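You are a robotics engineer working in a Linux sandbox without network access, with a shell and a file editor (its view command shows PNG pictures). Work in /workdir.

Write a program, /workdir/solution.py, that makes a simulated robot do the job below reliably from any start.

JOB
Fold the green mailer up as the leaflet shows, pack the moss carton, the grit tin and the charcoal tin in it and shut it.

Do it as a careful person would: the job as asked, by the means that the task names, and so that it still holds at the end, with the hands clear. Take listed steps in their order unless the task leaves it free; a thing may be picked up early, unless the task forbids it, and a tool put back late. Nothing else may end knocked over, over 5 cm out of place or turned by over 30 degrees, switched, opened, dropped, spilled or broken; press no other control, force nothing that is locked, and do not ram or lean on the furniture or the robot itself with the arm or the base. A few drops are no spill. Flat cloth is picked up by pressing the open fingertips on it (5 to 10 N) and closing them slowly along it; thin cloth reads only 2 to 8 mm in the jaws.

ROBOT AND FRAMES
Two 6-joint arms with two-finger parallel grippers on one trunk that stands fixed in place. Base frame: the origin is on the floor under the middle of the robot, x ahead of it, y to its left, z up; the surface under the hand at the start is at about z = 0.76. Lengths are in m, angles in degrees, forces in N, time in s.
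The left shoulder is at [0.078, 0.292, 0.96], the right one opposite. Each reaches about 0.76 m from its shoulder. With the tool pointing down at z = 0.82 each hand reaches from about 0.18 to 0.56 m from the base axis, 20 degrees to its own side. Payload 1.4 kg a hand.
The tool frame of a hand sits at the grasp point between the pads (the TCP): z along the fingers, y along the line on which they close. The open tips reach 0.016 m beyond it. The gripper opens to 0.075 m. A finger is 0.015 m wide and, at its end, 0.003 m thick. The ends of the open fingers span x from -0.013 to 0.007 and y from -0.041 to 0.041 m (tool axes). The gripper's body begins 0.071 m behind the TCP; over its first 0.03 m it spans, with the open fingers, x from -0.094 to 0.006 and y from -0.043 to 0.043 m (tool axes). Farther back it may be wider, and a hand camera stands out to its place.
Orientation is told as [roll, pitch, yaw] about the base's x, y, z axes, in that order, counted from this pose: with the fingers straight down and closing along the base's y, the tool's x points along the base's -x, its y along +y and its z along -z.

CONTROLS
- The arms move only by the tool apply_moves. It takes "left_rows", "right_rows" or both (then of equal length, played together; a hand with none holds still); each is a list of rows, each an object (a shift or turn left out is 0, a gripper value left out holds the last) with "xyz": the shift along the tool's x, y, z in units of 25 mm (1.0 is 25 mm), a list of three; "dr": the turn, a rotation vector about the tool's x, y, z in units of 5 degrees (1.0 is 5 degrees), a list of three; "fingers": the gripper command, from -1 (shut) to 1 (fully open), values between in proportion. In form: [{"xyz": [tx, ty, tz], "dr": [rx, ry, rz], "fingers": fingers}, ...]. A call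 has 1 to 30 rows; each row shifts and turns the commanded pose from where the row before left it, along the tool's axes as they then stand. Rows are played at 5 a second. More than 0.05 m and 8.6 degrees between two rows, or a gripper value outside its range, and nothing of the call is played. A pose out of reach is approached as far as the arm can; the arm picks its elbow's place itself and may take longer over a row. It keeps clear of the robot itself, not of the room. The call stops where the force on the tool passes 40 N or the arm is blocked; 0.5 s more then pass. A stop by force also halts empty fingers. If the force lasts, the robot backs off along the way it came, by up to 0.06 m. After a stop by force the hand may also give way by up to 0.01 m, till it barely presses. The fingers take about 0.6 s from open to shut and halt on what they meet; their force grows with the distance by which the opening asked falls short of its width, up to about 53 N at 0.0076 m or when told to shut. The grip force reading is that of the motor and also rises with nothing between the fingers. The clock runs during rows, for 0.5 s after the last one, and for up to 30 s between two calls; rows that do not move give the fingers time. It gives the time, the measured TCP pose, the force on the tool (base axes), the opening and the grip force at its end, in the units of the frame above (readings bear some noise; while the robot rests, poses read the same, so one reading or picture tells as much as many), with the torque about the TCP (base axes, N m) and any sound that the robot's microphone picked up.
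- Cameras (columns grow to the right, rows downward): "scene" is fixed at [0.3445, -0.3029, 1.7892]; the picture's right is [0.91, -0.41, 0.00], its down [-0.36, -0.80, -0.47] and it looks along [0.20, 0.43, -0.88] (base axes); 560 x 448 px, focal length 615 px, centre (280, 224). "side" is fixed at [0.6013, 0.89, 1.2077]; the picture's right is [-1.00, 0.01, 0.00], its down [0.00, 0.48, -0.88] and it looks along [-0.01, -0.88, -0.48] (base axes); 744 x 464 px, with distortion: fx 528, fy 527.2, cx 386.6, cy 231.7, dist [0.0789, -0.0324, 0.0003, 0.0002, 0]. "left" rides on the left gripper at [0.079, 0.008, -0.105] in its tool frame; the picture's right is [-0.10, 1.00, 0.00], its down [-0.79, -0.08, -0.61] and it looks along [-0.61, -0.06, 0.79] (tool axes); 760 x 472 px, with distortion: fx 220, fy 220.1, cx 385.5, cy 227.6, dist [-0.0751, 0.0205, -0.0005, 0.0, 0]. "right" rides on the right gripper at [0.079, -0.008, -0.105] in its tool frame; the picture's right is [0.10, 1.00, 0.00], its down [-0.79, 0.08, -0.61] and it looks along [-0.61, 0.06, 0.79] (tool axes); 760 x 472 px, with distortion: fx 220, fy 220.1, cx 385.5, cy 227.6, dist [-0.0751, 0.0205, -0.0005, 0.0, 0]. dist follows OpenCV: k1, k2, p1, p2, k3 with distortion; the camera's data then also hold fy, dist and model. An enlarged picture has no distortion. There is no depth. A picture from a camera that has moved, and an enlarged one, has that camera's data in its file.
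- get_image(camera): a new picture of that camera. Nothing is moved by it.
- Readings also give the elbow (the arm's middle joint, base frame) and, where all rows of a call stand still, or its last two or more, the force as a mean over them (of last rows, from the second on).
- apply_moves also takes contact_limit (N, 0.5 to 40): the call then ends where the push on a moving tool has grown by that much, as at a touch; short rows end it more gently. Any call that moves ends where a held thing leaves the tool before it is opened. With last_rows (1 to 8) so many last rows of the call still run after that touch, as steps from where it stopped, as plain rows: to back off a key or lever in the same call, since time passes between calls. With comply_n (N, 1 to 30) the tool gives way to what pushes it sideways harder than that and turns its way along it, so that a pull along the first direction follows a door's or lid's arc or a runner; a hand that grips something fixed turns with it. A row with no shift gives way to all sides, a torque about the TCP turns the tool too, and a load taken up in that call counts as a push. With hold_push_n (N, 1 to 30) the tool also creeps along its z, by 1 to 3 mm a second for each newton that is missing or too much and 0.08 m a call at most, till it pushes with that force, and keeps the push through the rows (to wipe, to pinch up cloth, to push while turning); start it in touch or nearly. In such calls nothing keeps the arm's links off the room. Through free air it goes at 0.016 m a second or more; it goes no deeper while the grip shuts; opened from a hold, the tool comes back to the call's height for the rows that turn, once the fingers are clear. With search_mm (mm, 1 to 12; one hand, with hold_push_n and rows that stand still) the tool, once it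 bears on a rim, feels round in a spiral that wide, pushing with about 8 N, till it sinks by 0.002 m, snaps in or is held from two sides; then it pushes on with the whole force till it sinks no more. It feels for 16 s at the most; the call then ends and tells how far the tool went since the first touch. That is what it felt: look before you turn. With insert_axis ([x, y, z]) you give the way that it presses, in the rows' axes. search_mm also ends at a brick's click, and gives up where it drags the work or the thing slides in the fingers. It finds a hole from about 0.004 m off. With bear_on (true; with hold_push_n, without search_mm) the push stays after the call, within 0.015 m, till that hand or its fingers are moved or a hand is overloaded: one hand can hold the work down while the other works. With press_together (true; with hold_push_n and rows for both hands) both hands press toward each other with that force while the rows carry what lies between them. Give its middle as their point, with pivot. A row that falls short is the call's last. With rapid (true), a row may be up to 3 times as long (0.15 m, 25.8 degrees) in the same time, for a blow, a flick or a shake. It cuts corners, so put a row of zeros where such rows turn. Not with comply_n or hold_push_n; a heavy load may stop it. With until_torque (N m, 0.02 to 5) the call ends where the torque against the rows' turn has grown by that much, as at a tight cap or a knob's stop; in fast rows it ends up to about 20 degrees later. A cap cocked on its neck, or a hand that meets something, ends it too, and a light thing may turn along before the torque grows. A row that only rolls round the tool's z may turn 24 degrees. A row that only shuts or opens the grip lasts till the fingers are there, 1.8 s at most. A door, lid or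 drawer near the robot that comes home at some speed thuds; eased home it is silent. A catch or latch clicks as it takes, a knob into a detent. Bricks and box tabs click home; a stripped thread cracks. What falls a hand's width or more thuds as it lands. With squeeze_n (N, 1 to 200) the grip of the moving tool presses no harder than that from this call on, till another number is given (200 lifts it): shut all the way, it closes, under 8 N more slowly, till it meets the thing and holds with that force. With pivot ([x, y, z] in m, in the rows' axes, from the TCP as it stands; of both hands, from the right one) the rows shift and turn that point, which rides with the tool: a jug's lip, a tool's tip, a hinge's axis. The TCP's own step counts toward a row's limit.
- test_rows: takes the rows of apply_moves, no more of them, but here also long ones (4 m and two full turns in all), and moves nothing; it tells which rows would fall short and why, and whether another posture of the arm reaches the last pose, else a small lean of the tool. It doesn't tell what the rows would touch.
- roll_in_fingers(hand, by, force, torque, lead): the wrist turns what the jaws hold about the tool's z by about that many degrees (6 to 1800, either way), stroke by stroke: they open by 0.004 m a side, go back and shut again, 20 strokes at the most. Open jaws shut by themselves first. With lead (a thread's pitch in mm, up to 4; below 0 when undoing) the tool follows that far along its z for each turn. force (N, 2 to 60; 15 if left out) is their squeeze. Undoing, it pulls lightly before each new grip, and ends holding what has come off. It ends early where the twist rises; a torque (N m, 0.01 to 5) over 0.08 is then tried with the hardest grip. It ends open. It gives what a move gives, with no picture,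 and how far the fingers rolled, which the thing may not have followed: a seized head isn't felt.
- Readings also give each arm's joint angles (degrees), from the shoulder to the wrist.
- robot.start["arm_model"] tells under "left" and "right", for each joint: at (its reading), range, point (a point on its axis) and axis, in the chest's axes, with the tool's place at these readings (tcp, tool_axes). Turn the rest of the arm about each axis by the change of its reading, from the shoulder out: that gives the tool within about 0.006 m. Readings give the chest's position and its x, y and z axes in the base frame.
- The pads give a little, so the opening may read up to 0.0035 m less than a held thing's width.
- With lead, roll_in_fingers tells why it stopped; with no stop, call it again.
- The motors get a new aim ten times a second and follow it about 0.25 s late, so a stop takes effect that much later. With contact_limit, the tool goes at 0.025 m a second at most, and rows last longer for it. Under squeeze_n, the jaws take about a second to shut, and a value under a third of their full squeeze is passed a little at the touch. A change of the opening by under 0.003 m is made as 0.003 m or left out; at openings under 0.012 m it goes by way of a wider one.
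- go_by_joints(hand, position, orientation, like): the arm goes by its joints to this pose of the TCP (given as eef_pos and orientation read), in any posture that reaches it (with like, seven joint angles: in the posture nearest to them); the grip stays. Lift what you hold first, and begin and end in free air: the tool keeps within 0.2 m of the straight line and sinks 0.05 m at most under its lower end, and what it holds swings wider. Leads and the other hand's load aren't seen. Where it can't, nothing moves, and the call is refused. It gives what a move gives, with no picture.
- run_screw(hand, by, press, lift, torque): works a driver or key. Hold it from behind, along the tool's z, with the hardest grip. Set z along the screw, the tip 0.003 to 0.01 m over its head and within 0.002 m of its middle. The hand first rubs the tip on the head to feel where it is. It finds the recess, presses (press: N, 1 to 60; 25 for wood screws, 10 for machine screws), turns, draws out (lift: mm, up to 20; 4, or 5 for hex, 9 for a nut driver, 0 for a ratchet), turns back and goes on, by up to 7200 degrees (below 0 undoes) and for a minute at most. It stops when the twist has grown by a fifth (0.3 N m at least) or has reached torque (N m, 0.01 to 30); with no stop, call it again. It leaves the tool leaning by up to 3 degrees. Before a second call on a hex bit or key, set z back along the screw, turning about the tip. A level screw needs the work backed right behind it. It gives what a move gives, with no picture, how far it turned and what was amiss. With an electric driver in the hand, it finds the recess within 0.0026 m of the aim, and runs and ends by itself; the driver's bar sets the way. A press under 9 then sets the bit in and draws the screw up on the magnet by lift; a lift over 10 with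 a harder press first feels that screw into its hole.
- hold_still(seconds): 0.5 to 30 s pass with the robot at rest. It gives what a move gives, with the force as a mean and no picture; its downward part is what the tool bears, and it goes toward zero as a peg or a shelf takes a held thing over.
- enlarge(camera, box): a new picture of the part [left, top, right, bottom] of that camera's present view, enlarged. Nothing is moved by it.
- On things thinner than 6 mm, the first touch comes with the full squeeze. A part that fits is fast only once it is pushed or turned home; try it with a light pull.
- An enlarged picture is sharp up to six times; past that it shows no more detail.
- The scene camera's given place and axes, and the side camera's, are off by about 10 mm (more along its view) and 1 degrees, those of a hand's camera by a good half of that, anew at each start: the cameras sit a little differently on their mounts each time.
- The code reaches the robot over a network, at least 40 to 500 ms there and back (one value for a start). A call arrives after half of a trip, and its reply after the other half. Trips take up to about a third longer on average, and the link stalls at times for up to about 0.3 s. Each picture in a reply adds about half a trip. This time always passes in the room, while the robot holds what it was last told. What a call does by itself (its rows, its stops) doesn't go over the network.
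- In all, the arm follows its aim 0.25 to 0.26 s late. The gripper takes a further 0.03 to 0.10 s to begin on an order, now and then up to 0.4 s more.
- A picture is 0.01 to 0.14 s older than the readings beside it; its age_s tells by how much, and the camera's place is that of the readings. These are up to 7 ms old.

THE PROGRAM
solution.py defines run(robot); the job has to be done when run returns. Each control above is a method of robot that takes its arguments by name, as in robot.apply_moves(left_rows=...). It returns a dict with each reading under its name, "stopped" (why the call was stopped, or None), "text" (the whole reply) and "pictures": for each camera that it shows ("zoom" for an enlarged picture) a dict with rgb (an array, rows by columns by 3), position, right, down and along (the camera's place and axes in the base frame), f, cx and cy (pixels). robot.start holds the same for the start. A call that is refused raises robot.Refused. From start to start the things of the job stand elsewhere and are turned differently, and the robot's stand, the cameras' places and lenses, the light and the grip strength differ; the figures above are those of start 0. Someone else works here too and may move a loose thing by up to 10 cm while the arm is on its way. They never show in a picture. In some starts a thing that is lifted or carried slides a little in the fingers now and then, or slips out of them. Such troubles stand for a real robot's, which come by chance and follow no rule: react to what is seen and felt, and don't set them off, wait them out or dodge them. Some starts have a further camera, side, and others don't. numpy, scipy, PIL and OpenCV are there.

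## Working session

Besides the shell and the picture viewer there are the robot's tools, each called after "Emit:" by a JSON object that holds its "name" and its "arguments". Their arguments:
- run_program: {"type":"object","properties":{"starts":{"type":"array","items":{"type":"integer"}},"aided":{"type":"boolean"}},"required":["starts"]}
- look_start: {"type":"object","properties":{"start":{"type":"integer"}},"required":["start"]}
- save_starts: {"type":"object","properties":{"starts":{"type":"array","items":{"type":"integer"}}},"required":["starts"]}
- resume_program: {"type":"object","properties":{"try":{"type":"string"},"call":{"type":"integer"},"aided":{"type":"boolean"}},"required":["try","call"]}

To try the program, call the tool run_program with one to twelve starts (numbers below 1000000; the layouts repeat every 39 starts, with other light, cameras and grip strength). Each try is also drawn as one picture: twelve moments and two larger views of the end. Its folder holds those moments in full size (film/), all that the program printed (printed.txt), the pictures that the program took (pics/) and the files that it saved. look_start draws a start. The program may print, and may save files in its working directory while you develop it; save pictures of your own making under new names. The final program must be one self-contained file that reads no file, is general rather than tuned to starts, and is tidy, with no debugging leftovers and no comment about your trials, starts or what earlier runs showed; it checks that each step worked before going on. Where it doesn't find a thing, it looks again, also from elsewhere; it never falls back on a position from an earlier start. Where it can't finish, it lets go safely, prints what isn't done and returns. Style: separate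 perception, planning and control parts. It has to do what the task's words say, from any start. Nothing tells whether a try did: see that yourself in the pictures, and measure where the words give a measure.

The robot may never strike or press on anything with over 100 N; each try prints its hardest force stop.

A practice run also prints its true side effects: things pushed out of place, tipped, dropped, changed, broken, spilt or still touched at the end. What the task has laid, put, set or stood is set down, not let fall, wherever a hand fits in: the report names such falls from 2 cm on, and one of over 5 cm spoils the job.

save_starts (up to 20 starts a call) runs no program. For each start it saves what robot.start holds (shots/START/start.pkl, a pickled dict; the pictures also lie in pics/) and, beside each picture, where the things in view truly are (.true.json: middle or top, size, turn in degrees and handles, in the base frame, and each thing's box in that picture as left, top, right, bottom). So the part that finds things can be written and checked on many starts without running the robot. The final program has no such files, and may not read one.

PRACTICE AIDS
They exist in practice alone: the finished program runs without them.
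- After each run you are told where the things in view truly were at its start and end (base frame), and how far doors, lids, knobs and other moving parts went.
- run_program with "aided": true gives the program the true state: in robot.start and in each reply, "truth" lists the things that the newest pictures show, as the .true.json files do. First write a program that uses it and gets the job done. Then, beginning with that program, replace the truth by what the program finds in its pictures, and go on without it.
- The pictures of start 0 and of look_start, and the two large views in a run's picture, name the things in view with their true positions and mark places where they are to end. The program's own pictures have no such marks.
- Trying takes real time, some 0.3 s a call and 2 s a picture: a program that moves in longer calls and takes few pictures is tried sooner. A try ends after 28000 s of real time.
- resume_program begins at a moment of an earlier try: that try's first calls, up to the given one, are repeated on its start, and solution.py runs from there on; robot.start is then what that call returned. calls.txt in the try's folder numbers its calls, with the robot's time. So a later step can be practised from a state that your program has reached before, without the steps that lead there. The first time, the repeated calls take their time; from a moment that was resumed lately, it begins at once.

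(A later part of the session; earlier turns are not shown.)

```bash
cd /workdir && cat src/a_geo.py src/c_plan.py
```

```text
"""Fold the green mailer, pack the three goods in it and shut it.

Parts: geometry and models, perception, planning, control, and the job itself.
Lengths are in metres and angles in degrees. The mailer's own frame has its origin under the
middle of its floor, with u (x) toward the lid, v (y) to the left and z up.
"""
import itertools

import cv2
import numpy as np
from scipy.optimize import least_squares
from scipy.sparse.csgraph import dijkstra

# ======================================================================================
# Geometry and models
# ======================================================================================

SIDE = {'left': 1, 'right': -1}
OTHER = {'left': 'right', 'right': 'left'}
X, Y, Z = np.eye(3)
TABLE = 0.72
TABLE_WIDTH = 0.92
TRAY = np.array([0.13, 0.0575])


class Trouble(Exception):
    """A step could not be done."""


def mm(*values):
    return np.array(values, float) / 1000


def norm(v):
    return np.linalg.norm(v, axis=-1)


def unit(v):
    v = np.asarray(v, float)
    return v / np.maximum(norm(v), 1e-12)[..., None]


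def sind(angle):
    return np.sin(np.radians(angle))


def cosd(angle):
    return np.cos(np.radians(angle))


def turn(axis, angle):
    """Rotation matrices about one axis, for an angle or an array of angles."""
    cross = np.cross(np.eye(3), unit(axis))
    angle = np.asarray(angle, float)[..., None, None]
    return np.eye(3) + sind(angle) * cross + (1 - cosd(angle)) * (cross @ cross)


def frame(rotation=np.eye(3), place=np.zeros(3)):
    rotation, place = np.asarray(rotation), np.asarray(place)
    pose = np.zeros(np.broadcast_shapes(rotation.shape[:-2], place.shape[:-1]) + (4, 4))
    pose[..., :3, :3], pose[..., :3, 3], pose[..., 3, 3] = rotation, place, 1
    return pose


def rotate(rotation, vector):
    return (rotation[..., :3, :3] @ np.asarray(vector, float)[..., None])[..., 0]


def carry(pose, point):
    return rotate(pose, point) + pose[..., :3, 3]


def inverse(pose):
    back = np.swapaxes(pose[..., :3, :3], -1, -2)
    return frame(back, -rotate(back, pose[..., :3, 3]))


def hinge(point, axis, angle):
    """The motion that turns about a line."""
    rotation = turn(axis, angle)
    return frame(rotation, point - rotate(rotation, point))


def motion(shift_and_turn):
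    """A pose from a shift and a rotation vector in degrees."""
    spin = np.asarray(shift_and_turn[3:], float)
    return frame(cv2.Rodrigues(np.radians(spin))[0], shift_and_turn[:3])


def difference(start, end):
    """The shift and rotation vector that lead from one pose to another, in the first's axes."""
    step = inverse(start) @ end
    return np.r_[step[:3, 3], np.degrees(cv2.Rodrigues(step[:3, :3].copy())[0].ravel())]


def blend(start, end, share):
    return start @ motion(difference(start, end) * share)


def on_table(x, y, yaw):
    return frame(turn(Z, yaw), [x, y, TABLE])


def yaw_of(pose):
    return np.degrees(np.arctan2(pose[1, 0], pose[0, 0]))


def wrap(angle, period=360):
    return (angle + period / 2) % period - period / 2


def beads(start, end, radius, count):
    """A row of spheres (x, y, z, radius) in metres, from millimetres."""
    return np.c_[np.linspace(start, end, count), np.full(count, radius)] / 1000


TIP = mm(0, 0, 16)
WIDE = 0.075
FINGER_BALLS = np.array([
    (-4, 1.5, 14.5, 1.7), (4, 1.5, 14.5, 1.7), (4, 2, 6, 2.3), (-4, 2, 6, 2.3), (-12, 2, 6, 2.3),
    (3, 3, -4, 3.3), (-8, 3, -4, 3.3), (-19, 3, -4, 3.3), (1, 4, -16, 5), (-13, 4, -16, 5),
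    (-27, 4, -16, 5), (-1, 6, -30, 7.5), (-19, 6, -30, 7.5), (-37, 6, -30, 7.5), (-3, 10, -45, 10),
    (-20, 10, -45, 10), (-37, 10, -45, 10), (-54, 10, -47, 10), (-4, 12, -59, 11),
    (-24, 12, -59, 11), (-44, 12, -59, 11), (-65, 12, -58, 11), (-85, 12, -61, 10)]) / 1000
HAND_BALLS = np.vstack([
    *[beads([-82, y, -74], [-7, y, -74], 16, 4) for y in (-27, 0, 27)],
    beads([-44, 0, -140], [-44, 0, -95], 30, 3), beads([-83, 0, -97], [-83, 0, -97], 17, 1),
    beads([-10, 0, -122], [60, 0, -122], 9, 6), beads([85, 0, -121], [85, 0, -121], 21, 1)])
FINGERS = 2 * len(FINGER_BALLS)
GRIPPER = FINGERS + len(HAND_BALLS)


def gripper_balls(opening):
    """Spheres that fill the gripper, in the tool frame; the fingers come first."""
    finger = FINGER_BALLS + [0, opening / 2, 0, 0]
    return np.vstack([finger, finger * [1, -1, 1, 1], HAND_BALLS])


class Arm:
    """Kinematics of one arm, with the errors of its readings once they are measured."""

    LOW = np.array([-148, -88, 2, -88, 2, -118.])
    HIGH = np.array([173, 118, 175, 88, 178, 118.])
    DRAWN_AT = np.array([0, 0, 90, 90, 90, 0.])
    DOWN = np.diag([-1., 1, -1])
    STIFFNESS = np.radians([80, 80, 80, 10, 10, 10])  # N m per degree, seen by the readings
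    SAG = np.array([0.06, 0.06, 0.08, 0.3, 0.3, 0.3])  # degrees per N m, not seen by them
    MASSES = ((1, mm(80, 0, 1100), 1.4), (2, mm(200, 0, 1284), 1.0), (3, mm(360, 0, 1250), 0.47),
              (4, mm(325, 0, 1200), 0.4), (5, mm(315, 0, 1120), 0.7))
    LINK_BALLS = (
        (4, beads([325, 0, 1210], [325, 0, 1190], 32, 2)),
        (3, np.r_[beads([360, 0, 1275], [375, 0, 1240], 32, 2),
                  beads([375, 0, 1210], [400, 0, 1210], 38, 2)]),
        (2, np.r_[beads([325, -12, 1284], [325, 12, 1284], 36, 2),
                  beads([290, 0, 1284], [160, 0, 1284], 36, 4),
                  beads([120, 0, 1280], [80, 0, 1224], 45, 2)]),
        (1, beads([80, 0, 1224], [80, 0, 1066], 42, 4)))

    def __init__(self, hand):
        self.side = side = SIDE[hand]
        self.across = mm(0, 300 * side, 0)
        self.pivots = self.across + mm([60, 0, 919], [80, 0, 960], [80, 0, 1224], [325, 0, 1284],
                                       [325, 0, 1210], [325, 0, 1210])
        self.axes = np.array([-side * Z, Y, Y, Y, side * X, side * Z])
        self.flange = frame(self.DOWN, self.across + mm(281, 0, 1043.7))
        self.offsets = np.zeros(6)
        self.base = np.eye(4)
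        self.mount = None

    def links(self, joints):
        poses, pose = [], np.eye(4)
        for i in range(6):
            pose = pose @ hinge(self.pivots[i], self.axes[i], joints[..., i] - self.DRAWN_AT[i])
            poses.append(pose)
        return np.stack(poses, -3)

    def forward(self, joints):
        return self.links(joints)[..., 5, :, :] @ self.flange

    def solve(self, pose):
        """Joint angles of the ideal arm for tool poses; NaN where they are out of reach."""
        wrist = carry(pose, mm(-44, 0, -166.3)) - self.across - mm(60, 0, 960)
        heading = np.degrees(np.arctan2(wrist[..., 1], wrist[..., 0]))
        rotation = turn(Z, -heading) @ pose[..., :3, :3]
        pitch = np.degrees(np.arctan2(-rotation[..., 0, 2], -rotation[..., 2, 2]))
        roll = np.degrees(np.arcsin(np.clip(rotation[..., 1, 2], -1, 1)))
        rest = turn(X, -roll) @ turn(Y, -pitch) @ rotation @ self.DOWN
        spin = np.degrees(np.arctan2(rest[..., 1, 0], rest[..., 0, 0]))
        out = norm(wrist[..., :2]) - 0.02 + 0.074 * sind(pitch)
        up = wrist[..., 2] + 0.074 * cosd(pitch)
        upper, fore = 0.264, np.hypot(0.245, 0.06)
        cosine = (out ** 2 + up ** 2 - upper ** 2 - fore ** 2) / (2 * upper * fore)
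        bend = np.arccos(np.where(abs(cosine) <= 1, cosine, np.nan))
        shoulder = np.degrees(np.arctan2(out, up)
                              - np.arctan2(fore * np.sin(bend), upper + fore * np.cos(bend)))
        elbow = np.degrees(bend + np.arctan2(0.06, 0.245))
        return np.stack([-self.side * heading, shoulder, elbow, 180 + pitch - shoulder - elbow,
                         90 + self.side * roll, self.side * spin], -1)

    def torques(self, joints, force=np.zeros(3), point=TIP):
        """Joint torques of the arm's weight, and of a force on a point of the tool."""
        links = self.links(joints)
        pivots, axes = carry(links, self.pivots), rotate(links, self.axes)

        def moments(place, load):
            return (np.cross(place[..., None, :] - pivots, load[..., None, :]) * axes).sum(-1)

        weight = sum(moments(carry(links[..., i, :, :], centre + self.across), -9.81 * mass * Z)
                     * (np.arange(6) <= i) for i, centre, mass in self.MASSES)
        return weight, moments(carry(links[..., 5, :, :] @ self.flange, point), np.asarray(force))

    def true_joints(self, read_pose, force=np.zeros(3)):
        joints = self.solve(read_pose)
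        return joints + self.offsets + self.SAG * sum(self.torques(joints, force))

    def true_pose(self, read_pose, force=np.zeros(3)):
        return self.base @ self.forward(self.true_joints(read_pose, force))

    def joints_at(self, pose):
        return self.solve(inverse(self.base) @ pose)

    def motor_aim(self, pose, push=np.zeros(3), point=TIP):
        """The motors' aim that rests the tool at a true pose while it pushes with a force."""
        joints = self.joints_at(pose)
        weight, load = self.torques(joints, push, point)
        return joints - self.offsets - self.SAG * (weight - load) + load / self.STIFFNESS

    def leeway(self, aim):
        """Degrees left to the nearest joint limit or to the stretched elbow."""
        room = np.minimum(aim - self.LOW, self.HIGH - aim).min(-1)
        return np.nan_to_num(np.minimum(room, (aim[..., 2] - 20) / 2), nan=-90)

    def balls(self, joints, opening):
        """Centres and radii of the spheres that fill gripper and arm."""
        links = self.base @ self.links(joints)
        parts = [(links[..., 5, :, :] @ self.flange, gripper_balls(opening))]
        parts += [(links[..., i, :, :], balls + [*self.across, 0]) for i, balls in self.LINK_BALLS]
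        centres = [balls[:, :3] @ np.swapaxes(pose[..., :3, :3], -1, -2) + pose[..., None, :3, 3]
                   for pose, balls in parts]
        return np.concatenate(centres, -2), np.concatenate([balls[:, 3] for _, balls in parts])


CARD = 0.003


class Panel:
    """A flat piece of the mailer: its parent, hinge and outline as they lie in the blank."""

    def __init__(self, parent, point, axis, outline):
        self.parent = parent
        self.point, self.axis = mm(*point, 0), np.array([*axis, 0.])
        self.outline = np.c_[mm(*outline), np.zeros(len(outline))]
        self.normals = np.cross(unit(np.roll(self.outline, -1, 0) - self.outline), Z)
        self.reach = (self.outline * self.normals).sum(1)

    def outside(self, points):
        """How far points, given in the panel's frame, lie beyond its outline."""
        return (points @ self.normals.T - self.reach).max(-1)


def mailer_panels():
    def band(u0, u1, v):
        return [(u0, -v), (u1, -v), (u1, v), (u0, v)]

    def strip(v0, v1, u0, u1):
        return [(-u0, v0), (u0, v0), (u1, v1), (-u1, v1)]

    tuck = [(230.5, 77.5), (268, 77.5), (278, 74.5), (285, 67.5), (288, 58)]
    ear = [(60, 90), (118.8, 90), (117.2, 117), (103.6, 142.5), (63.5, 142.5), (60, 139)]
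    wing = [(123.5, 83), (223, 83), (203.5, 137.7), (169, 137.7), (152.5, 126.3), (137.5, 113),
            (127.5, 98)]
    panels = {
        'floor': Panel(None, (0, 0), (1, 0), band(-56.5, 56.5, 93.3)),
        'front': Panel('floor', (-56.5, 0), (0, 1), band(-120.7, -56.5, 90)),
        'back': Panel('floor', (56.5, 0), (0, -1), band(56.5, 121.5, 90)),
        'lid': Panel('back', (121.5, 0), (0, -1), band(121.5, 230.5, 83)),
        'tuck': Panel('lid', (230.5, 0), (0, -1), [(u, -v) for u, v in tuck] + tuck[::-1])}
    paired = {
        'front ear': ('front', 90, [(-u, v) for u, v in ear[::-1]]),
        'back ear': ('back', 90, ear),
        'outer': ('floor', 93.3, strip(93.3, 158.3, 57.5, 57.5)),
        'top': ('outer', 158.3, strip(158.3, 165.2, 54, 54)),
        'inner': ('top', 165.2, strip(165.2, 227.6, 54, 50.6)),
        'wing': ('lid', 83, wing)}
    for hand, side in SIDE.items():
        for name, (parent, v, outline) in paired.items():
            panels[f'{hand} {name}'] = Panel(
                f'{hand} {parent}' if parent in paired else parent, (0, side * v), (side, 0),
                [(u, side * w) for u, w in outline[::side]])
    return panels


PANELS = mailer_panels()


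class Mailer:
    """The mailer's pose and the angles of its creases (0 is flat)."""

    def __init__(self, pose, angles=None):
        self.pose = pose
        self.angles = dict.fromkeys(list(PANELS)[1:], 0.) | (angles or {})
        self.frames = {'floor': pose @ frame(place=CARD / 2 * Z)}
        for name, angle in self.angles.items():
            panel = PANELS[name]
            self.frames[name] = self.frames[panel.parent] @ hinge(panel.point, panel.axis, angle)

    def folded(self, angles):
        return Mailer(self.pose, self.angles | angles)

    def moved(self, pose):
        return Mailer(pose, self.angles)

    def at(self, u, v, z=0, panel=None):
        """A place in millimetres of the mailer's frame, or of a panel as it lay in the blank."""
        return carry(self.frames[panel] if panel else self.pose, mm(u, v, z))

    def along(self, direction):
        return rotate(self.pose, direction)


# ======================================================================================
# Planning
# ======================================================================================

class Block:
    """A box that the arms keep a distance from."""

    def __init__(self, low, high, distance, pose=np.eye(4)):
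        self.low, self.high, self.distance, self.pose = np.array(low), np.array(high), distance, pose

    def gaps(self, points):
        local = (points - self.pose[:3, 3]) @ self.pose[:3, :3]
        beyond = np.maximum(self.low - local, local - self.high)
        return norm(np.maximum(beyond, 0)) + np.minimum(beyond.max(-1), 0) - self.distance


BEAM = Block([-0.2, -0.43, 0.83], [0.185, 0.43, 0.893], 0.008)


class Room:
    """The table's edges, the tray, and the blocks that stand for what is around them."""

    def __init__(self, front, left, tray=None):
        self.front, self.left, self.tray = front, left, tray
        self.table = Block([front - 0.02, -2, 0], [2, 2, TABLE], 0)
        self.around = [BEAM, Block([-1, left + 0.01, 0], [2, 2, 0.93], 0.008),
                       Block([-1, -2, 0], [2, left - TABLE_WIDTH - 0.02, 0.9], 0.008),
                       Block([front + 0.5, -2, 0], [2, 2, 1.05], 0)]
        self.on_tray = [] if tray is None else [Block([*-TRAY, 0], [*TRAY, 0.028], 0.003, tray)]

    def spare(self, mailer):
        """The least room between the mailer and the tray, the leaflet or the table's left end."""
        outline = EDGES.placed(mailer, Z)[0]
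        return min(self.on_tray[0].gaps(outline).min(), self.front + 0.525 - outline[:, 0].max(),
                   self.left + 0.01 - outline[:, 1].max())

    def prying_place(self, blank):
        """The nearest place for the blank at which a finger gets at its front edge."""
        def flaw(shift):
            moved = blank.moved(frame(place=shift) @ blank.pose)
            edge = np.array([moved.at(-120.7, v)[0] for v in (-40, 40)])
< truncated lines 362-421 >
...self, rotations):
        rotations = self.swing @ rotations
        bulk = abs(self.facing @ rotations) @ mm(6, 2.5, 0)
        return frame(rotations, self.place - bulk[..., None] * self.facing - rotations @ self.point)


class Stroke:
    """Waypoints of one hand with the tool orientation that was chosen for them."""

    def __init__(self, hand, ways, rotation, margin=0., cost=0.):
        self.hand, self.ways, self.rotation, self.margin = hand, ways, rotation, margin
        self.score = min(margin, 0.008) - 0.002 * cost
        self.poses = np.array([way.poses(rotation) for way in ways])

    def part(self, start, end=None):
        return Stroke(self.hand, self.ways[start:end], self.rotation)


def sphere_gaps(centres, radii, others, other_radii):
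    """The least gap from each of several sets of spheres to another set."""
    squares = (centres ** 2).sum(-1)[..., None] + (others ** 2).sum(-1) - 2 * centres @ others.T
    return (np.sqrt(np.maximum(squares, 0)) - radii[:, None] - other_radii).min((-1, -2))


class Planner:
    """Chooses orientations and paths that are within reach and clear of everything."""

    APART = 0.028
    TOLERANCE = 0.002

    def __init__(self, arms, room):
        self.arms, self.room = arms, room
        self.random = np.random.default_rng(0)
        depth = TIP[2] - gripper_balls(0)[:, 2]
        self.keep = np.full(len(arms['left'].balls(Arm.DRAWN_AT, 0)[1]), 0.015)
        self.keep[:GRIPPER] = np.minimum(0.08 * depth - 0.001, 0.008)

    def margins(self, hand, joints, opening, mailer, other, touch=(), keep=None):
        """How much more room than needed the arm has at each of several postures."""
        centres, radii = self.arms[hand].balls(joints, opening)
        needed = radii + (self.keep if keep is None else keep)
        gaps = np.min([block.gaps(centres) for block in self.room.around], 0)
        near = np.min([block.gaps(centres) for block in [self.room.table] + self.room.on_tray], 0)
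        first = FINGERS if 'table' in touch else 0
        gaps[:, first:] = np.minimum(gaps, near)[:, first:]
        for name, pose in mailer.frames.items():
            part = slice(FINGERS if name in touch else 0, -8)
            local = (centres[:, part] - pose[:3, 3]) @ pose[:3, :3]
            gap = np.hypot(np.maximum(PANELS[name].outside(local), 0), local[..., 2]) - CARD / 2
            gaps[:, part] = np.minimum(gaps[:, part], gap)
        itself = (norm(centres[:, -12:] - centres[:, GRIPPER - 1, None]) - radii[-12:]).min(1) - 0.04
        least = np.minimum((gaps - needed).min(1), itself)
        if other is not None:
            least = np.minimum(least, sphere_gaps(centres, radii, *other) - self.APART)
        return least

    def swept(self, stroke):
        """The spheres that an arm fills in the course of a stroke."""
        arm = self.arms[stroke.hand]
        parts = [arm.balls(arm.joints_at(pose), way.opening) for pose, way in zip(stroke.poses, stroke.ways)]
        return tuple(np.concatenate(part) for part in zip(*parts))

    def strokes(self, hand, ways, choices, other=None):
        """All orientations in which a hand can follow waypoints, the best one first."""
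        arm, (rotations, costs) = self.arms[hand], choices
        margins = np.full(len(costs), np.inf)
        for way in ways:
            aims = arm.motor_aim(way.poses(rotations), way.push, way.point)
            free = arm.leeway(arm.joints_at(way.poses(rotations)))
            margins = np.minimum(margins, np.minimum(arm.leeway(aims), free) / 1000 - 0.005)
        for way in [ways[-1], *ways[:-1]]:
            alive = margins > -self.TOLERANCE
            if alive.any():
                joints = arm.joints_at(way.poses(rotations[alive]))
                margins[alive] = np.minimum(margins[alive], self.margins(
                    hand, joints, way.opening, way.mailer, other, way.touch))
        best = np.argsort(0.002 * costs - np.minimum(margins, 0.008))
        best = best[margins[best] > -self.TOLERANCE][:60]
        return [Stroke(hand, ways, rotations[i], margins[i], costs[i]) for i in best]

    def pair(self, firsts, seconds):
        """The best two strokes, one from each list, that keep the arms apart."""
        def thinned(strokes, count):
            return [(s, self.swept(s.part(0) if len(s.ways) < 5 else
                                   Stroke(s.hand, s.ways[::-2], s.rotation)))
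                    for s in sorted(strokes, key=lambda s: -s.score)[:count]]

        best, best_score = None, -np.inf
        others = thinned(seconds, 30)
        for first, balls in thinned(firsts, 80):
            for second, other in others:
                if first.score + second.score > best_score:
                    spare = sphere_gaps(*balls, *other) - self.APART
                    score = first.score + second.score + min(spare - 0.015, 0)
                    if spare > 0 and score > best_score:
                        best, best_score = (first, second), score
        return best

    def path(self, hand, start, goal, opening, mailer, other):
        """Closely spaced joint angles that lead from one posture to another, or None."""
        arm = self.arms[hand]
        ends = np.array([start, goal])
        poses = arm.base @ arm.forward(ends)
        keep = np.maximum(self.keep + 0.008, 0.014)
        allowed = np.minimum(self.margins(hand, ends, opening, mailer, other, keep=keep), 0) - 0.002

        def clear(joints):
            tips = carry(arm.base @ arm.forward(joints), TIP)
            bound = (allowed + 0.15 * norm(tips[:, None] - carry(poses, TIP))).min(1)
            return self.margins(hand, joints, opening, mailer, other, keep=keep) >= np.minimum(bound, 0)

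        def travel(joints, others):
            return norm(arm.balls(joints, 0)[0][..., ::9, :] - arm.balls(others, 0)[0][..., ::9, :]).max(-1)

        def leg(a, b, spacing):
            return np.linspace(a, b, int(travel(a, b) / spacing) + 2)

        if clear(leg(start, goal, 0.008)).all():
            return leg(start, goal, 0.02)
        for count, scatter in ((40, 1), (120, 1.5), (240, 2.5)):
            nodes = self.stopovers(arm, ends, poses, count, scatter)
            nodes = np.vstack([ends, nodes[clear(nodes)]])
            marks = arm.balls(nodes, 0)[0][:, ::9]
            lengths = norm(marks[:, None] - marks).max(-1) + 0.03
            checked = set()
            for _ in range(6 * count):
                before = dijkstra(lengths, indices=1, return_predecessors=True)[1]
                if before[0] < 0:
                    break
                route = [0]
                while route[-1] != 1:
                    route.append(before[route[-1]])
                for i, j in zip(route, route[1:]):
                    if (i, j) not in checked and not clear(leg(nodes[i], nodes[j], 0.008)).all():
                        lengths[i, j] = lengths[j, i] = np.inf
                        break
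                    checked.add((i, j))
                else:
                    return np.vstack([leg(nodes[i], nodes[j], 0.02) for i, j in zip(route, route[1:])])
        return None

    def survey_poses(self, hand, blank, seat, other, count=6):
        """Poses like those of the work, as unlike as can be, from which a hand sees the blank."""
        arm, draw = self.arms[hand], lambda low, high: self.random.uniform(low, high, 600)
        rotations = lean(draw(-15, 40), -arm.side * draw(-10, 55), draw(-100, 100))
        tips = np.c_[draw(0.32, 0.55), blank.pose[1, 3] + draw(-0.14, 0.14), TABLE + draw(0.07, 0.15)]
        poses = frame(rotations, tips - rotations @ TIP)
        poses = poses[arm.leeway(arm.solve(poses)) > 10]
        poses = poses[self.margins(hand, arm.solve(poses), WIDE, blank, other) > 0.03]
        rays = unit(carry(inverse(poses @ seat)[:, None], carry(blank.pose, EDGES.points[EDGES.cut][::6])))
        seen = ((abs(rays[..., 0]) < 1.5 * rays[..., 2]) & (abs(rays[..., 1]) < 0.95 * rays[..., 2])).mean(1)
        poses = poses[np.argsort(-seen)[:max(count, len(poses) // 2)]]
        joints = arm.solve(poses) * [1.5, 1, 1, 1, 1, 0.5]
        chosen = [0]
        while len(chosen) < count:
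            chosen.append(norm(joints[:, None] - joints[chosen]).min(1).argmax())
        return poses[sorted(chosen, key=lambda i: joints[i, 5])]

    def stopovers(self, arm, ends, poses, count, scatter):
        """Postures to pass through: drawn back from either end, or raised between them."""
        drawn = [frame(place=distance * way) @ pose for pose in poses
                 for way in (Z, -pose[:3, 2], unit(Z - pose[:3, 2]), unit(Z - X), unit(Z + arm.side * Y))
                 for distance in (0.03, 0.06, 0.1, 0.16, 0.22)]
        shares = np.clip(self.random.uniform(-0.3, 1.3, (count, 1)), 0, 1)
        joints = ends[0] + shares * (ends[1] - ends[0])
        joints[:, 3:] += self.random.normal(0, 10 * scatter, (count, 3))
        shifts = self.random.normal([-0.02, 0.03 * arm.side, 0.08], 0.04 * scatter, (count, 3))
        nodes = arm.joints_at(np.vstack([drawn, frame(place=shifts) @ arm.base @ arm.forward(joints)]))
        return nodes[arm.leeway(nodes) > 3]


CREASE = 0.55  # N m that one metre of crease takes before it gives
SPRING_BACK = 20
HOLD = 0.026


def resistance(name, radius):
    """The force that bends a panel's crease at a distance from it."""
    return CREASE * np.ptp(PANELS[name].outline @ PANELS[name].axis) / radius


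def press_ways(mailer, spot, force, later=(), opening=0.):
    """Come down on a flat panel and press on it, clear of the mailer's later states too."""
    place, down, touch = mailer.at(*spot, 3), -Z * (opening == 0), ['floor', 'left outer', 'right outer', 'table']
    return [Way(place + 0.02 * Z, mailer, opening), Way(place, mailer, opening, touch=touch, facing=down),
            *(Way(place, state, opening, -force * Z, touch, down) for state in (mailer, *later))]


def drag_ways(mailer, shift):
    """Press lightly on the flat blank and slide it along."""
    ways = press_ways(mailer, (0, 0), 5)
    start, moved = ways[-1], mailer.moved(frame(place=shift) @ mailer.pose)
    pulls = [(0, mailer, 3.3), (1, moved, 3.3), (1, moved, 0)]
    return [*ways, *(Way(start.place + share * shift, state, 0, start.push + pull * unit(shift), start.touch, -Z)
                     for share, state, pull in pulls), Way(start.place + shift + 0.02 * Z, moved)]


def front_grip_ways(mailer, v, angles=()):
    """Come down over the front wall, grip it and turn it to the given angles."""
    def way(angle, height=36, opening=0., state=None):
        turned = mailer.folded({'front': angle})
        return Way(turned.at(-56.5 - height, v, 0, 'front'), state or turned, opening, touch=['front'] * (height < 60),
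                   swing=turn(mailer.along(Y), angle - 90))

    start = mailer.angles['front']
    taken = start + np.clip(90 - start, -5, 10)
    return [way(taken, 78, HOLD, mailer), way(taken, 36, HOLD), way(taken), *map(way, angles)]


def carried(way, move):
    """The waypoint of a gripping hand after it has moved the mailer."""
    return Way(carry(move, way.place), way.mailer.moved(move @ way.mailer.pose), touch=way.touch,
               swing=move[:3, :3] @ way.swing)


def fold_ways(mailer, name, spot, goal, touch=(), sag=0.):
    """Push a panel round its crease with the shut tips, and let it spring back.

    Where the fingers' flanks may touch the panels, the tips pass lower by up to sag.
    """
    panel, start = PANELS[name], mailer.angles[name]
    sense = np.sign(goal - start)
    radius = norm(np.cross(mm(*spot, 0) - panel.point, panel.axis))

    def way(angle, standoff, force):
        state = mailer.folded({name: angle})
        facing = sense * state.frames[name][:3, 2]
        place = state.at(*spot, panel=name) - facing * (CARD / 2 + standoff) - sag * cosd(min(angle, 90)) * Z
        early = [name] if standoff == 0 and abs(goal - angle) > 65 else []
        return Way(place, state, push=force * facing, touch=[*touch, *early], facing=facing)

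    angles = np.linspace(start, goal, int(abs(goal - start) / 18) + 2)
    rest = goal - sense * min(SPRING_BACK, abs(goal - start))
    standoff = 0.012 + sag
    return [way(start, standoff + 0.008, 0),
            *(way(a, 0, resistance(name, radius) * min(1, abs(a - start) / SPRING_BACK)) for a in angles),
            way(rest, standoff, 0)]


def pry_ways(mailer, v, finger, ground):
    """Take the front wall's edge along by the friction of one finger's inner face, and raise it."""
    opening, start = 0.06, mailer.angles['front']
    point = TIP + finger * opening / 2 * Y
    depth = np.clip(64 * sind(start) - ground, 0, 12) if ground > -3 else -ground

    def way(angle, back=0., inward=0., upward=0., lower=depth):
        out, up = mailer.along([-cosd(angle), 0, sind(angle)]), mailer.along([sind(angle), 0, cosd(angle)])
        edge = mailer.at(-56.5, v, 0) + 0.0642 * out
        place = edge + mailer.along(mm(0.36 * lower - back, 0, -lower + (ground if depth == 0 else 0)))
        return Way(place, mailer.folded({'front': angle}), opening, upward * up - inward * out,
                   ['front', 'left front ear', 'right front ear', 'table'], point=point)

    settle = -1.0 if depth == 0 else 0
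    return [way(start, 12, lower=depth - 15), way(start, 12, upward=3 * settle), way(start, 0, 1, settle),
            way(start, 0, 3.5, settle),
            *(way(a, 0, 3.5, 1.8) for a in (start + 2, start + 8, *range(int(start) + 18, 56, 12))),
            way(65, 0, 1, 1.6), way(80, 0, 0, 1.8, depth + 6), way(95, 0, 0, 1.8, depth + 10),
            way(103, 0, 0, 1.8, depth + 10), way(82, 14, lower=depth + 4)]


def heave_ways(mailer, lifted, name, spot, goal, touch):
    """Slip the shut tips under the lifted mailer from one side, and swing a panel up on them."""
    under = mailer.at(*spot, 9)
    return [Way(under + mailer.along(mm(0, 45 * np.sign(spot[1]), 6)), lifted), Way(under, lifted, touch=touch),
            *fold_ways(mailer.folded({name: 5}), name, spot, goal, touch, 0.02)[2:]]


def roll_over_ways(mailer, hand, u):
    """Turn an inner wall over with one finger while the other keeps the outer wall up, then pinch."""
    side = SIDE[hand]
    outer, top, inner = touch = [f'{hand} {part}' for part in ('outer', 'top', 'inner')]
    radius = 44

    def way(turned, standoff=0., upright=90.):
        state = mailer.folded({outer: upright, top: min(turned / 2, 90), inner: turned - min(turned / 2, 90)})
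        facing = state.frames[inner][:3, 2]
        place = state.at(u, side * (165.2 + radius), -1.5 - standoff, inner)
        across = side * carry(inverse(mailer.pose), place)[1]
        opening = np.clip(0.0975 - across, 0.008, WIDE) if turned > 80 else 0.056
        return Way(place, state, opening, 1.5 * facing * (standoff == 0), touch,
                   point=TIP - side * opening / 2 * Y)

    return [way(0, 14, mailer.angles[outer]), way(0, 3), *(way(a) for a in (25, 50, 75, 100, 120, 140, 160))]
```

```bash
cd /workdir && sed -n 38,105p src/c_plan.py; cat src/d_ctl.py src/e_job.py
```

```text
    def prying_place(self, blank):
        """The nearest place for the blank at which a finger gets at its front edge."""
        def flaw(shift):
            moved = blank.moved(frame(place=shift) @ blank.pose)
            edge = np.array([moved.at(-120.7, v)[0] for v in (-40, 40)])
            awkward = edge.min() < self.front + 0.035 and edge.max() > self.front - 0.02
            return (norm(shift) + awkward + 20 * (max(0.29 - edge.min(), 0) + max(0.004 - self.spare(moved), 0)
                                                  + max(self.front + 0.065 - moved.pose[0, 3], 0))
                    + 4 * max(moved.pose[0, 3] - 0.44, 0))

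        return min((mm(x, y, 0) for x in range(-100, 170, 10) for y in (0, -30, 30, 60)), key=flaw)

    def work_place(self, mailer, yaw):
        """The pose that is best for both hands: close to the tray, and well on the table."""
        x = np.clip(0.41, self.front + 0.075, self.front + 0.22)
        poses = [on_table(x, y, yaw) for y in np.arange(0.4, -0.01, -0.005)]
        clear = [self.on_tray[0].gaps(EDGES.placed(mailer.moved(pose), Z)[0]).min() > 0.022 for pose in poses]
        return poses[max(np.argmin(clear + [False]) - 1, 0)]


def lean(pitch, roll, spin):
    """A tool orientation that points forward by pitch and to the left by roll."""
    return turn(Y, -np.asarray(pitch)) @ turn(X, roll) @ turn(Z, spin) @ Arm.DOWN


def around(best, reach, step=10):
    """Values near a preferred one, each with its cost."""
    return [(best + k * step, (k * step / 30) ** 2) for k in range(-(reach // step), reach // step + 1)]


def either(*values):
    return [(value, 0) for value in values]


def postures(pose, pitches, rolls, spins):
    """Tool orientations in a frame and their costs, from choices of pitch, roll and spin."""
    choices = np.array(list(itertools.product(pitches, rolls, spins)))
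    return pose[:3, :3] @ lean(*choices[..., 0].T), choices[..., 1].sum(1)


def any_posture():
    """Tool orientations that lean any way, and their costs."""
    choices = [(tilt, heading, spin) for tilt in (0, 15, 30, 40, 50, 60)
               for heading in range(0, 360, {0: 360, 15: 45}.get(tilt, 20)) for spin in range(-150, 151, 30)]
    tilt, heading, spin = np.array(choices, float).T
    return turn(Z, heading) @ lean(tilt, 0, spin - heading), (tilt / 45) ** 2 + (spin / 150) ** 2


ANY_POSTURE = any_posture()


class Way:
    """A waypoint of the fingers, and the mailer as it stands when they are there.

    push is the force to exert; touch names the panels that the fingers may meet; facing is the
    direction in which the place lies from the shut tips; swing turns the tool with its work;
    point is the part of the tool that is meant.
    """

    def __init__(self, place, mailer, opening=0., push=np.zeros(3), touch=(), facing=np.zeros(3),
                 swing=np.eye(3), point=TIP):
        self.place, self.mailer, self.opening, self.push = place, mailer, opening, push
        self.touch, self.facing, self.swing, self.point = touch, facing, swing, point

    def poses(self, rotations):
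        rotations = self.swing @ rotations
        bulk = abs(self.facing @ rotations) @ mm(6, 2.5, 0)


# ======================================================================================
# Control
# ======================================================================================

class Bump(Trouble):
    """A move was stopped before its end."""


class Hands:
    """Moves the two hands through true poses with given pushes, and takes the pictures."""

    def __init__(self, robot):
        self.robot, self.reading = robot, robot.start
        self.arms = {hand: Arm(hand) for hand in SIDE}
        self.aim = {hand: self.read_pose(hand) for hand in SIDE}
        self.opening = {hand: self.reading[f'{hand}_opening'] for hand in SIDE}
        self.push = {hand: np.zeros(3) for hand in SIDE}
        self.cameras = {}

    def read_pose(self, hand):
        roll, pitch, yaw = self.reading[f'{hand}_orientation']
        return frame(turn(Z, yaw) @ turn(Y, pitch) @ turn(X, roll) @ Arm.DOWN,
                     self.reading[f'{hand}_eef_pos'])

    def joints(self, hand):
        return self.arms[hand].true_joints(self.read_pose(hand), -self.push[hand])

    def pose(self, hand):
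        return self.arms[hand].true_pose(self.read_pose(hand), -self.push[hand])

    def tip(self, hand, point=TIP):
        return carry(self.pose(hand), point)

    def width(self, hand):
        return self.reading[f'{hand}_opening']

    def balls(self, hand):
        return self.arms[hand].balls(self.joints(hand), self.width(hand))

    def view(self, camera, box=None):
        """A new picture, with the camera's pose as far as it has been measured."""
        if box is None:
            picture = self.robot.get_image(camera=camera)['pictures'][camera]
        else:
            picture = self.robot.enlarge(camera=camera, box=box)['pictures']['zoom']
        view = View(picture)
        if camera in self.cameras:
            view.pose = self.cameras[camera]
        elif camera in SIDE and self.arms[camera].mount is not None:
            view.pose = self.pose(camera) @ self.arms[camera].mount
        view.blockers = tuple(np.concatenate(part) for part in zip(*map(self.balls, SIDE)))
        return view

    def play(self, steps, rest=2, **options):
        """Play each hand's list of (motors' aim, opening), one row for each, and let them rest."""
        rows = {}
        for hand, aims in steps.items():
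            rows[hand] = []
            for aim, opening in aims:
                pose = self.arms[hand].forward(aim)
                step = difference(self.aim[hand], pose)
                rows[hand].append({'xyz': (step[:3] / 0.025).tolist(), 'dr': (step[3:] / 5).tolist(),
                                   'fingers': float(np.clip(2 * opening / WIDE - 1, -1, 1))})
                self.aim[hand], self.opening[hand] = pose, opening
        count = max(map(len, rows.values())) + rest
        for first in range(0, count, 30):
            self.reading = self.robot.apply_moves(**options, **{
                f'{hand}_rows': (part + [{}] * count)[first:min(first + 30, count)]
                for hand, part in rows.items()})
            if self.reading['stopped'] or 'approached as far as' in self.reading['text']:
                for hand in rows:
                    self.aim[hand], self.push[hand] = self.read_pose(hand), np.zeros(3)
                raise Bump(self.reading['stopped'] or 'a pose was out of reach')

    def rows_between(self, hand, start, end):
        step = difference(*self.arms[hand].forward(np.array([start, end])))
        return max(norm(step[:3]) / 0.036, norm(step[3:]) / 7.5)

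    def travel(self, hand, path, opening, rest=1):
        """Follow closely spaced joint angles through free air."""
        arm = self.arms[hand]
        aims = np.vstack([arm.solve(self.aim[hand]), arm.motor_aim(arm.base @ arm.forward(path[1:]))])
        times = np.cumsum([0] + [self.rows_between(hand, a, b) + 1e-6 for a, b in zip(aims, aims[1:])])
        count = int(times[-1] + 3)
        speeds = np.minimum(1, 0.35 * np.minimum(np.arange(count) + 1, count - np.arange(count)))
        ticks = np.cumsum(speeds) / speeds.sum() * times[-1]
        self.push[hand] = np.zeros(3)
        self.play({hand: [(np.array([np.interp(t, times, column) for column in aims.T]), opening)
                          for t in ticks]}, rest)

    def follow(self, *strokes, speed=0.06, rest=2, **options):
        """Run strokes of one hand or of both, waypoint by waypoint and in step."""
        steps = {stroke.hand: [] for stroke in strokes}
        last = {hand: (self.arms[hand].solve(self.aim[hand]), self.opening[hand], self.tip(hand))
                for hand in steps}
        for index in range(len(strokes[0].ways)):
            goals, count = {}, 1
            for stroke in strokes:
                hand, way, pose = stroke.hand, stroke.ways[index], stroke.poses[index]
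                aim = self.arms[hand].motor_aim(pose, way.push, way.point)
                if np.isnan(aim).any():
                    raise Trouble('a pose is out of reach')
                goals[hand], self.push[hand] = (aim, way.opening, carry(pose, TIP)), way.push
                count = max(count, self.rows_between(hand, last[hand][0], aim),
                            5 * norm(goals[hand][2] - last[hand][2]) / speed - 0.3)
            count = int(np.ceil(count))
            for hand, goal in goals.items():
                steps[hand] += zip(*(np.linspace(a, b, count + 1)[1:]
                                     for a, b in zip(last[hand][:2], goal[:2])))
            last = goals
        self.play(steps, rest, **options)

    def grip(self, hand, opening, rest=4, **options):
        self.play({hand: [(self.arms[hand].solve(self.aim[hand]), opening)]}, rest, **options)


# ======================================================================================
# The job
# ======================================================================================

PARK = {'left': frame(Arm.DOWN, [0.30, 0.37, 1.02]), 'right': frame(Arm.DOWN, [0.30, -0.35, 1.02])}
FAR_AWAY = Mailer(on_table(5, 0, 0))


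class Job:
    def __init__(self, robot):
        self.hands = Hands(robot)
        self.arms = self.hands.arms
        start = {name: View(picture) for name, picture in robot.start['pictures'].items()}
        self.seats = {hand: inverse(self.hands.read_pose(hand)) @ start[hand].pose for hand in SIDE}
        self.planner = Planner(self.arms, Room(*find_table(start['scene'])))
        self.mailer = FAR_AWAY
        self.held = None

    def go(self, hand, pose, opening=None, rest=1):
        """Take a hand to a pose through free air."""
        opening = self.hands.opening[hand] if opening is None else opening
        start, goal = self.hands.joints(hand), self.arms[hand].joints_at(pose)
        other = self.hands.balls(OTHER[hand])
        for width in (opening, self.hands.opening[hand]):
            path = self.planner.path(hand, start, goal, width, self.mailer, other)
            if path is not None:
                return self.hands.travel(hand, path, width, rest)
        raise Trouble(f'the {hand} hand finds no free way')

    def park(self, hand):
        self.go(hand, PARK[hand])

    def approach(self, stroke):
        self.go(stroke.hand, stroke.poses[0], stroke.ways[0].opening)

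    def run_stroke(self, stroke, speed=0.06):
        self.approach(stroke)
        self.hands.follow(stroke, speed=speed)
        self.mailer = stroke.ways[-1].mailer

    def options(self, hand, variants, choices, other=None):
        strokes = [stroke for rank, ways in enumerate(variants)
                   for stroke in self.planner.strokes(hand, ways, (choices[0], choices[1] + 0.5 * rank), other)]
        if not strokes:
            raise Trouble(f'the {hand} hand cannot get at the mailer')
        return sorted(strokes, key=lambda stroke: -stroke.score)

    def choose(self, hand, variants, choices):
        """The best stroke that is clear of the other arm where it stands."""
        return self.options(hand, variants, choices, self.hands.balls(OTHER[hand]))[0]

    def team(self, works, holds):
        pair = self.planner.pair(works, holds)
        if pair is None:
            raise Trouble('the hands would be in the way of each other')
        return pair

    def survey(self):
        """Find the blank, and measure the arms and cameras against it."""
        for hand in SIDE:
            self.park(hand)
        blank, _ = find_blank([self.hands.view('scene')])
        sightings, mounts = [], {}
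        for hand in SIDE:
            views = []
            for pose in self.planner.survey_poses(hand, blank, self.seats[hand], self.hands.balls(OTHER[hand])):
                self.go(hand, pose, WIDE, rest=2)
                views.append(self.hands.view(hand))
                camera, information, fit = camera_from_blank(views[-1], blank, [0.02] * 3 + [3] * 3)
                if fit > 0.5:
                    sightings.append((hand, self.hands.read_pose(hand), camera, information))
            mounts[hand] = mount_from_fingers(views[:3], self.seats[hand])
            self.park(hand)
        self.mailer, self.misfit = calibrate(self.arms, sightings, mounts, self.seats, blank)
        scene = self.hands.view('scene')
        self.hands.cameras['scene'] = camera_from_blank(scene, self.mailer, [0.015] * 3 + [1.5] * 3, (14, 8, 5, 3, 2))[0]

    def lay_out(self):
        """Slide the blank to where a finger gets at its front edge."""
        shift = self.planner.room.prying_place(self.mailer)
        goal = self.mailer.pose[:3, 3] + shift
        for _ in range(4):
            if norm(shift) < 0.006:
                return
            self.run_stroke(self.choose('left', [drag_ways(self.mailer, shift)], ANY_POSTURE))
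            self.look()
            shift = goal - self.mailer.pose[:3, 3]

    def floor_holds(self, hand, later, spots=((20, 20), (20, 45), (-10, 20), (20, 65), (-10, 65), (-25, 65))):
        return self.options(hand, [press_ways(self.mailer, (u, SIDE[hand] * v), 14, later) for u, v in spots], ANY_POSTURE)

    def hold_floor(self, stroke):
        self.approach(stroke)
        self.hands.follow(stroke.part(1, 3))
        self.held, self.hold_way = stroke, stroke.ways[2]

    def let_go(self):
        stroke, self.held = self.held, None
        way = self.hold_way
        loose = Way(way.place, way.mailer, stroke.ways[0].opening, facing=way.facing, swing=way.swing)
        clear = Way(way.place + way.swing @ stroke.ways[0].swing.T @ (stroke.ways[0].place - stroke.ways[1].place), way.mailer, loose.opening, swing=way.swing)
        self.hands.follow(Stroke(stroke.hand, [loose], stroke.rotation), rest=3)
        self.hands.follow(Stroke(stroke.hand, [clear], stroke.rotation), speed=0.1, rest=0)

    def fold_options(self, hand, name, spots, goal, other=None):
        return self.options(hand, [fold_ways(self.mailer, name, spot, goal) for spot in spots], ANY_POSTURE, other)

    def fold(self, hand, name, spots, target, slack=4):
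        """Overbend a crease until it stays at an angle."""
        spring = SPRING_BACK - 3
        for _ in range(4):
            start = self.mailer.angles[name]
            if abs(start - target) <= slack:
                return
            goal = target + np.sign(target - start) * spring
            self.run_stroke(self.fold_options(hand, name, spots, goal, self.hands.balls(OTHER[hand]))[0])
            self.look()
            spring = np.clip(abs(goal - self.mailer.angles[name]), 8, 40)

    def pry_options(self, hand, other=None):
        strokes = []
        for spin, v in itertools.product((-90, 90), SIDE[hand] * np.array([30, 45])):
            overhang = self.mailer.at(-120.7, v)[0] < self.planner.room.front - 0.008
            strokes += self.planner.strokes(hand, pry_ways(self.mailer, v, np.sign(spin), -8 if overhang else 1),
                                            postures(self.mailer.pose, around(22, 4, 4), around(0, 10, 5), either(spin)), other)
        if not strokes:
            raise Trouble('no finger gets at the front edge')
        return sorted(strokes, key=lambda stroke: -stroke.score)

    def raise_front(self):
        hand = 'left' if yaw_of(self.mailer.pose) < 25 else 'right'
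        work, hold = self.team(self.pry_options(hand), self.floor_holds(
            OTHER[hand], [self.mailer.folded({'front': 110})], [(35, 5), (35, 25), (35, 45)]))
        self.park(hand)
        self.hold_floor(hold)
        for _ in range(4):
            self.run_stroke(work, 0.04)
            self.look()
            if self.mailer.angles['front'] > 45:
                break
            work = self.pry_options(hand, self.hands.balls(OTHER[hand]))[0]
        self.fold(hand, 'front', [(-110, SIDE[hand] * v) for v in (30, 60)], 87, 5)
        self.park(hand)
        self.let_go()

    def carry_to(self, hand, pose):
        """Take the mailer by its front wall and slide it to a pose."""
        start = self.mailer.pose
        moves = [blend(start, pose, share) @ inverse(start) for share in np.linspace(0.25, 1, 4)]
        self.hold_wall(self.wall_grips(hand, moves=moves)[0], len(moves))
        self.look()

    def set_out(self):
        self.park('left')
        self.carry_to('right', self.planner.room.work_place(self.mailer, 12))
        self.let_go()

    def wall_grips(self, hand, angles=(), moves=()):
        side = SIDE[hand]
        variants = []
        for v in (30, 55):
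            ways = front_grip_ways(self.mailer, side * v, angles)
            variants.append(ways + [carried(ways[-1], move) for move in moves])
        return self.options(hand, variants, postures(self.mailer.pose, either(0), around(-side * 25, 30, 5), either(-90, 90)))

    def hold_wall(self, stroke, turns=0):
        self.approach(stroke)
        self.hands.follow(stroke.part(0, 2), speed=0.08)
        self.hands.grip(stroke.hand, 0)
        self.hands.follow(stroke.part(2, 3 + turns))
        self.held, self.hold_way = stroke, stroke.ways[2 + turns]
        self.mailer = self.hold_way.mailer

    def rolled(self, side, angle, pivot):
        """The motion that raises one side of the mailer."""
        return hinge(self.mailer.at(0, -side * pivot), self.mailer.along(X), side * angle)

    def tilt(self, move):
        self.hands.follow(Stroke(self.held.hand, [carried(self.hold_way, move)], self.held.rotation))

    def side_holds(self, hand, later=()):
        side = SIDE[hand]
        return self.options(hand, [press_ways(self.mailer, (u, side * v), 14, later) for u in (-15, 5) for v in (115, 145)],
                            postures(self.mailer.pose, around(10, 30, 15), around(-side * 30, 20), around(0, 90, 30)))

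    def raise_back(self):
        flat, roll = self.mailer, self.rolled(1, 10, 130)
        lifted = self.mailer.moved(roll @ self.mailer.pose)
        touch = ['lid', 'left wing', 'tuck']
        flat_hand = postures(self.mailer.pose, around(0, 30), around(-55, 10, 5), around(0, 45, 15))
        works = self.options('left', [heave_ways(self.mailer, lifted, 'back', (u, 105), 82, touch) for u in (190, 175)], flat_hand)
        work, hold = self.team(works, self.floor_holds('right', [self.mailer.folded({'back': 84})]))
        _, grip = self.team([work.part(0, 2)], self.wall_grips('right', moves=[roll]))
        self.hold_wall(grip)
        self.approach(work)
        self.tilt(roll)
        self.hands.follow(work.part(0, 2), speed=0.1)
        self.tilt(np.eye(4))
        self.let_go()
        self.mailer = flat
        self.hold_floor(hold)
        self.hands.follow(work.part(2), speed=0.1)
        self.mailer = work.ways[-1].mailer
        self.let_go()

    def finish_back(self):
        touch = ['lid', 'left wing', 'tuck']
        flat_hand = postures(self.mailer.pose, around(0, 30), around(-55, 10, 5), around(0, 45, 15))
        self.look()
        self.hold_floor(self.side_holds('right', [self.mailer.folded({'back': 115})])[0])
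        pushed = 104
        for _ in range(3):
            if self.mailer.angles['back'] > 83:
                break
            self.run_stroke(self.choose('left', [fold_ways(self.mailer, 'back', (u, 105), pushed, touch, 0.02) for u in (190, 175)], flat_hand))
            self.look()
            pushed += 87 - self.mailer.angles['back']

    def turn_ears(self, hand):
        side = SIDE[hand]
        ears = {f'{hand} front ear': [(-95, side * 128)], f'{hand} back ear': [(95, side * 128)]}
        for name, spots in ears.items():
            self.fold(hand, name, spots, 94, 5)
        self.park(hand)

    def left_ears(self):
        self.turn_ears('left')
        self.let_go()
        self.park('right')

    def right_ears(self):
        self.hold_wall(self.wall_grips('left', (90,), [self.rolled(-1, 13, 110)])[0], 1)
        self.look()
        self.turn_ears('right')

    def raise_side(self, hand):
        side = SIDE[hand]
        roll = self.rolled(side, 13, 110)
        lifted = self.mailer.moved(roll @ self.mailer.pose)
        touch = [f'{hand} {part}' for part in ('outer', 'top', 'inner')]
        work = self.choose(hand, [heave_ways(self.mailer, lifted, touch[0], (u, side * 200), 95, touch) for u in (-10, 10)],
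                           postures(self.mailer.pose, around(10, 30), around(-side * 45, 10, 5), around(0, 90, 30)))
        self.approach(work)
        self.tilt(roll)
        self.hands.follow(work.part(0, 2), speed=0.1)
        self.tilt(np.eye(4))
        self.hands.follow(work.part(2), speed=0.1)
        self.mailer = work.ways[-1].mailer
        self.look()

    def roll_over(self, hand):
        side = SIDE[hand]
        self.let_go()
        works = self.options(hand, [roll_over_ways(self.mailer, hand, u) for u in (-10, 0, 10)],
                             postures(self.mailer.pose, around(30, 20, 5), around(0, 10, 5), either(0)))
        work, hold = self.team(works, self.floor_holds(OTHER[hand], []))
        self.hold_floor(hold)
        self.run_stroke(work)
        self.look()
        self.hands.grip(hand, 0, 6)
        self.look()
        self.hands.grip(hand, 0.03)
        self.look()
        self.mailer = self.mailer.folded({f'{hand} {part}': 90 for part in ('outer', 'top', 'inner')})
        self.park(hand)

    def right_side(self):
        self.raise_side('right')

    def right_over(self):
        self.roll_over('right')

    STEPS = ['survey', 'lay_out', 'raise_front', 'set_out', 'raise_back', 'finish_back', 'left_ears', 'right_ears', 'right_side', 'right_over']
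```

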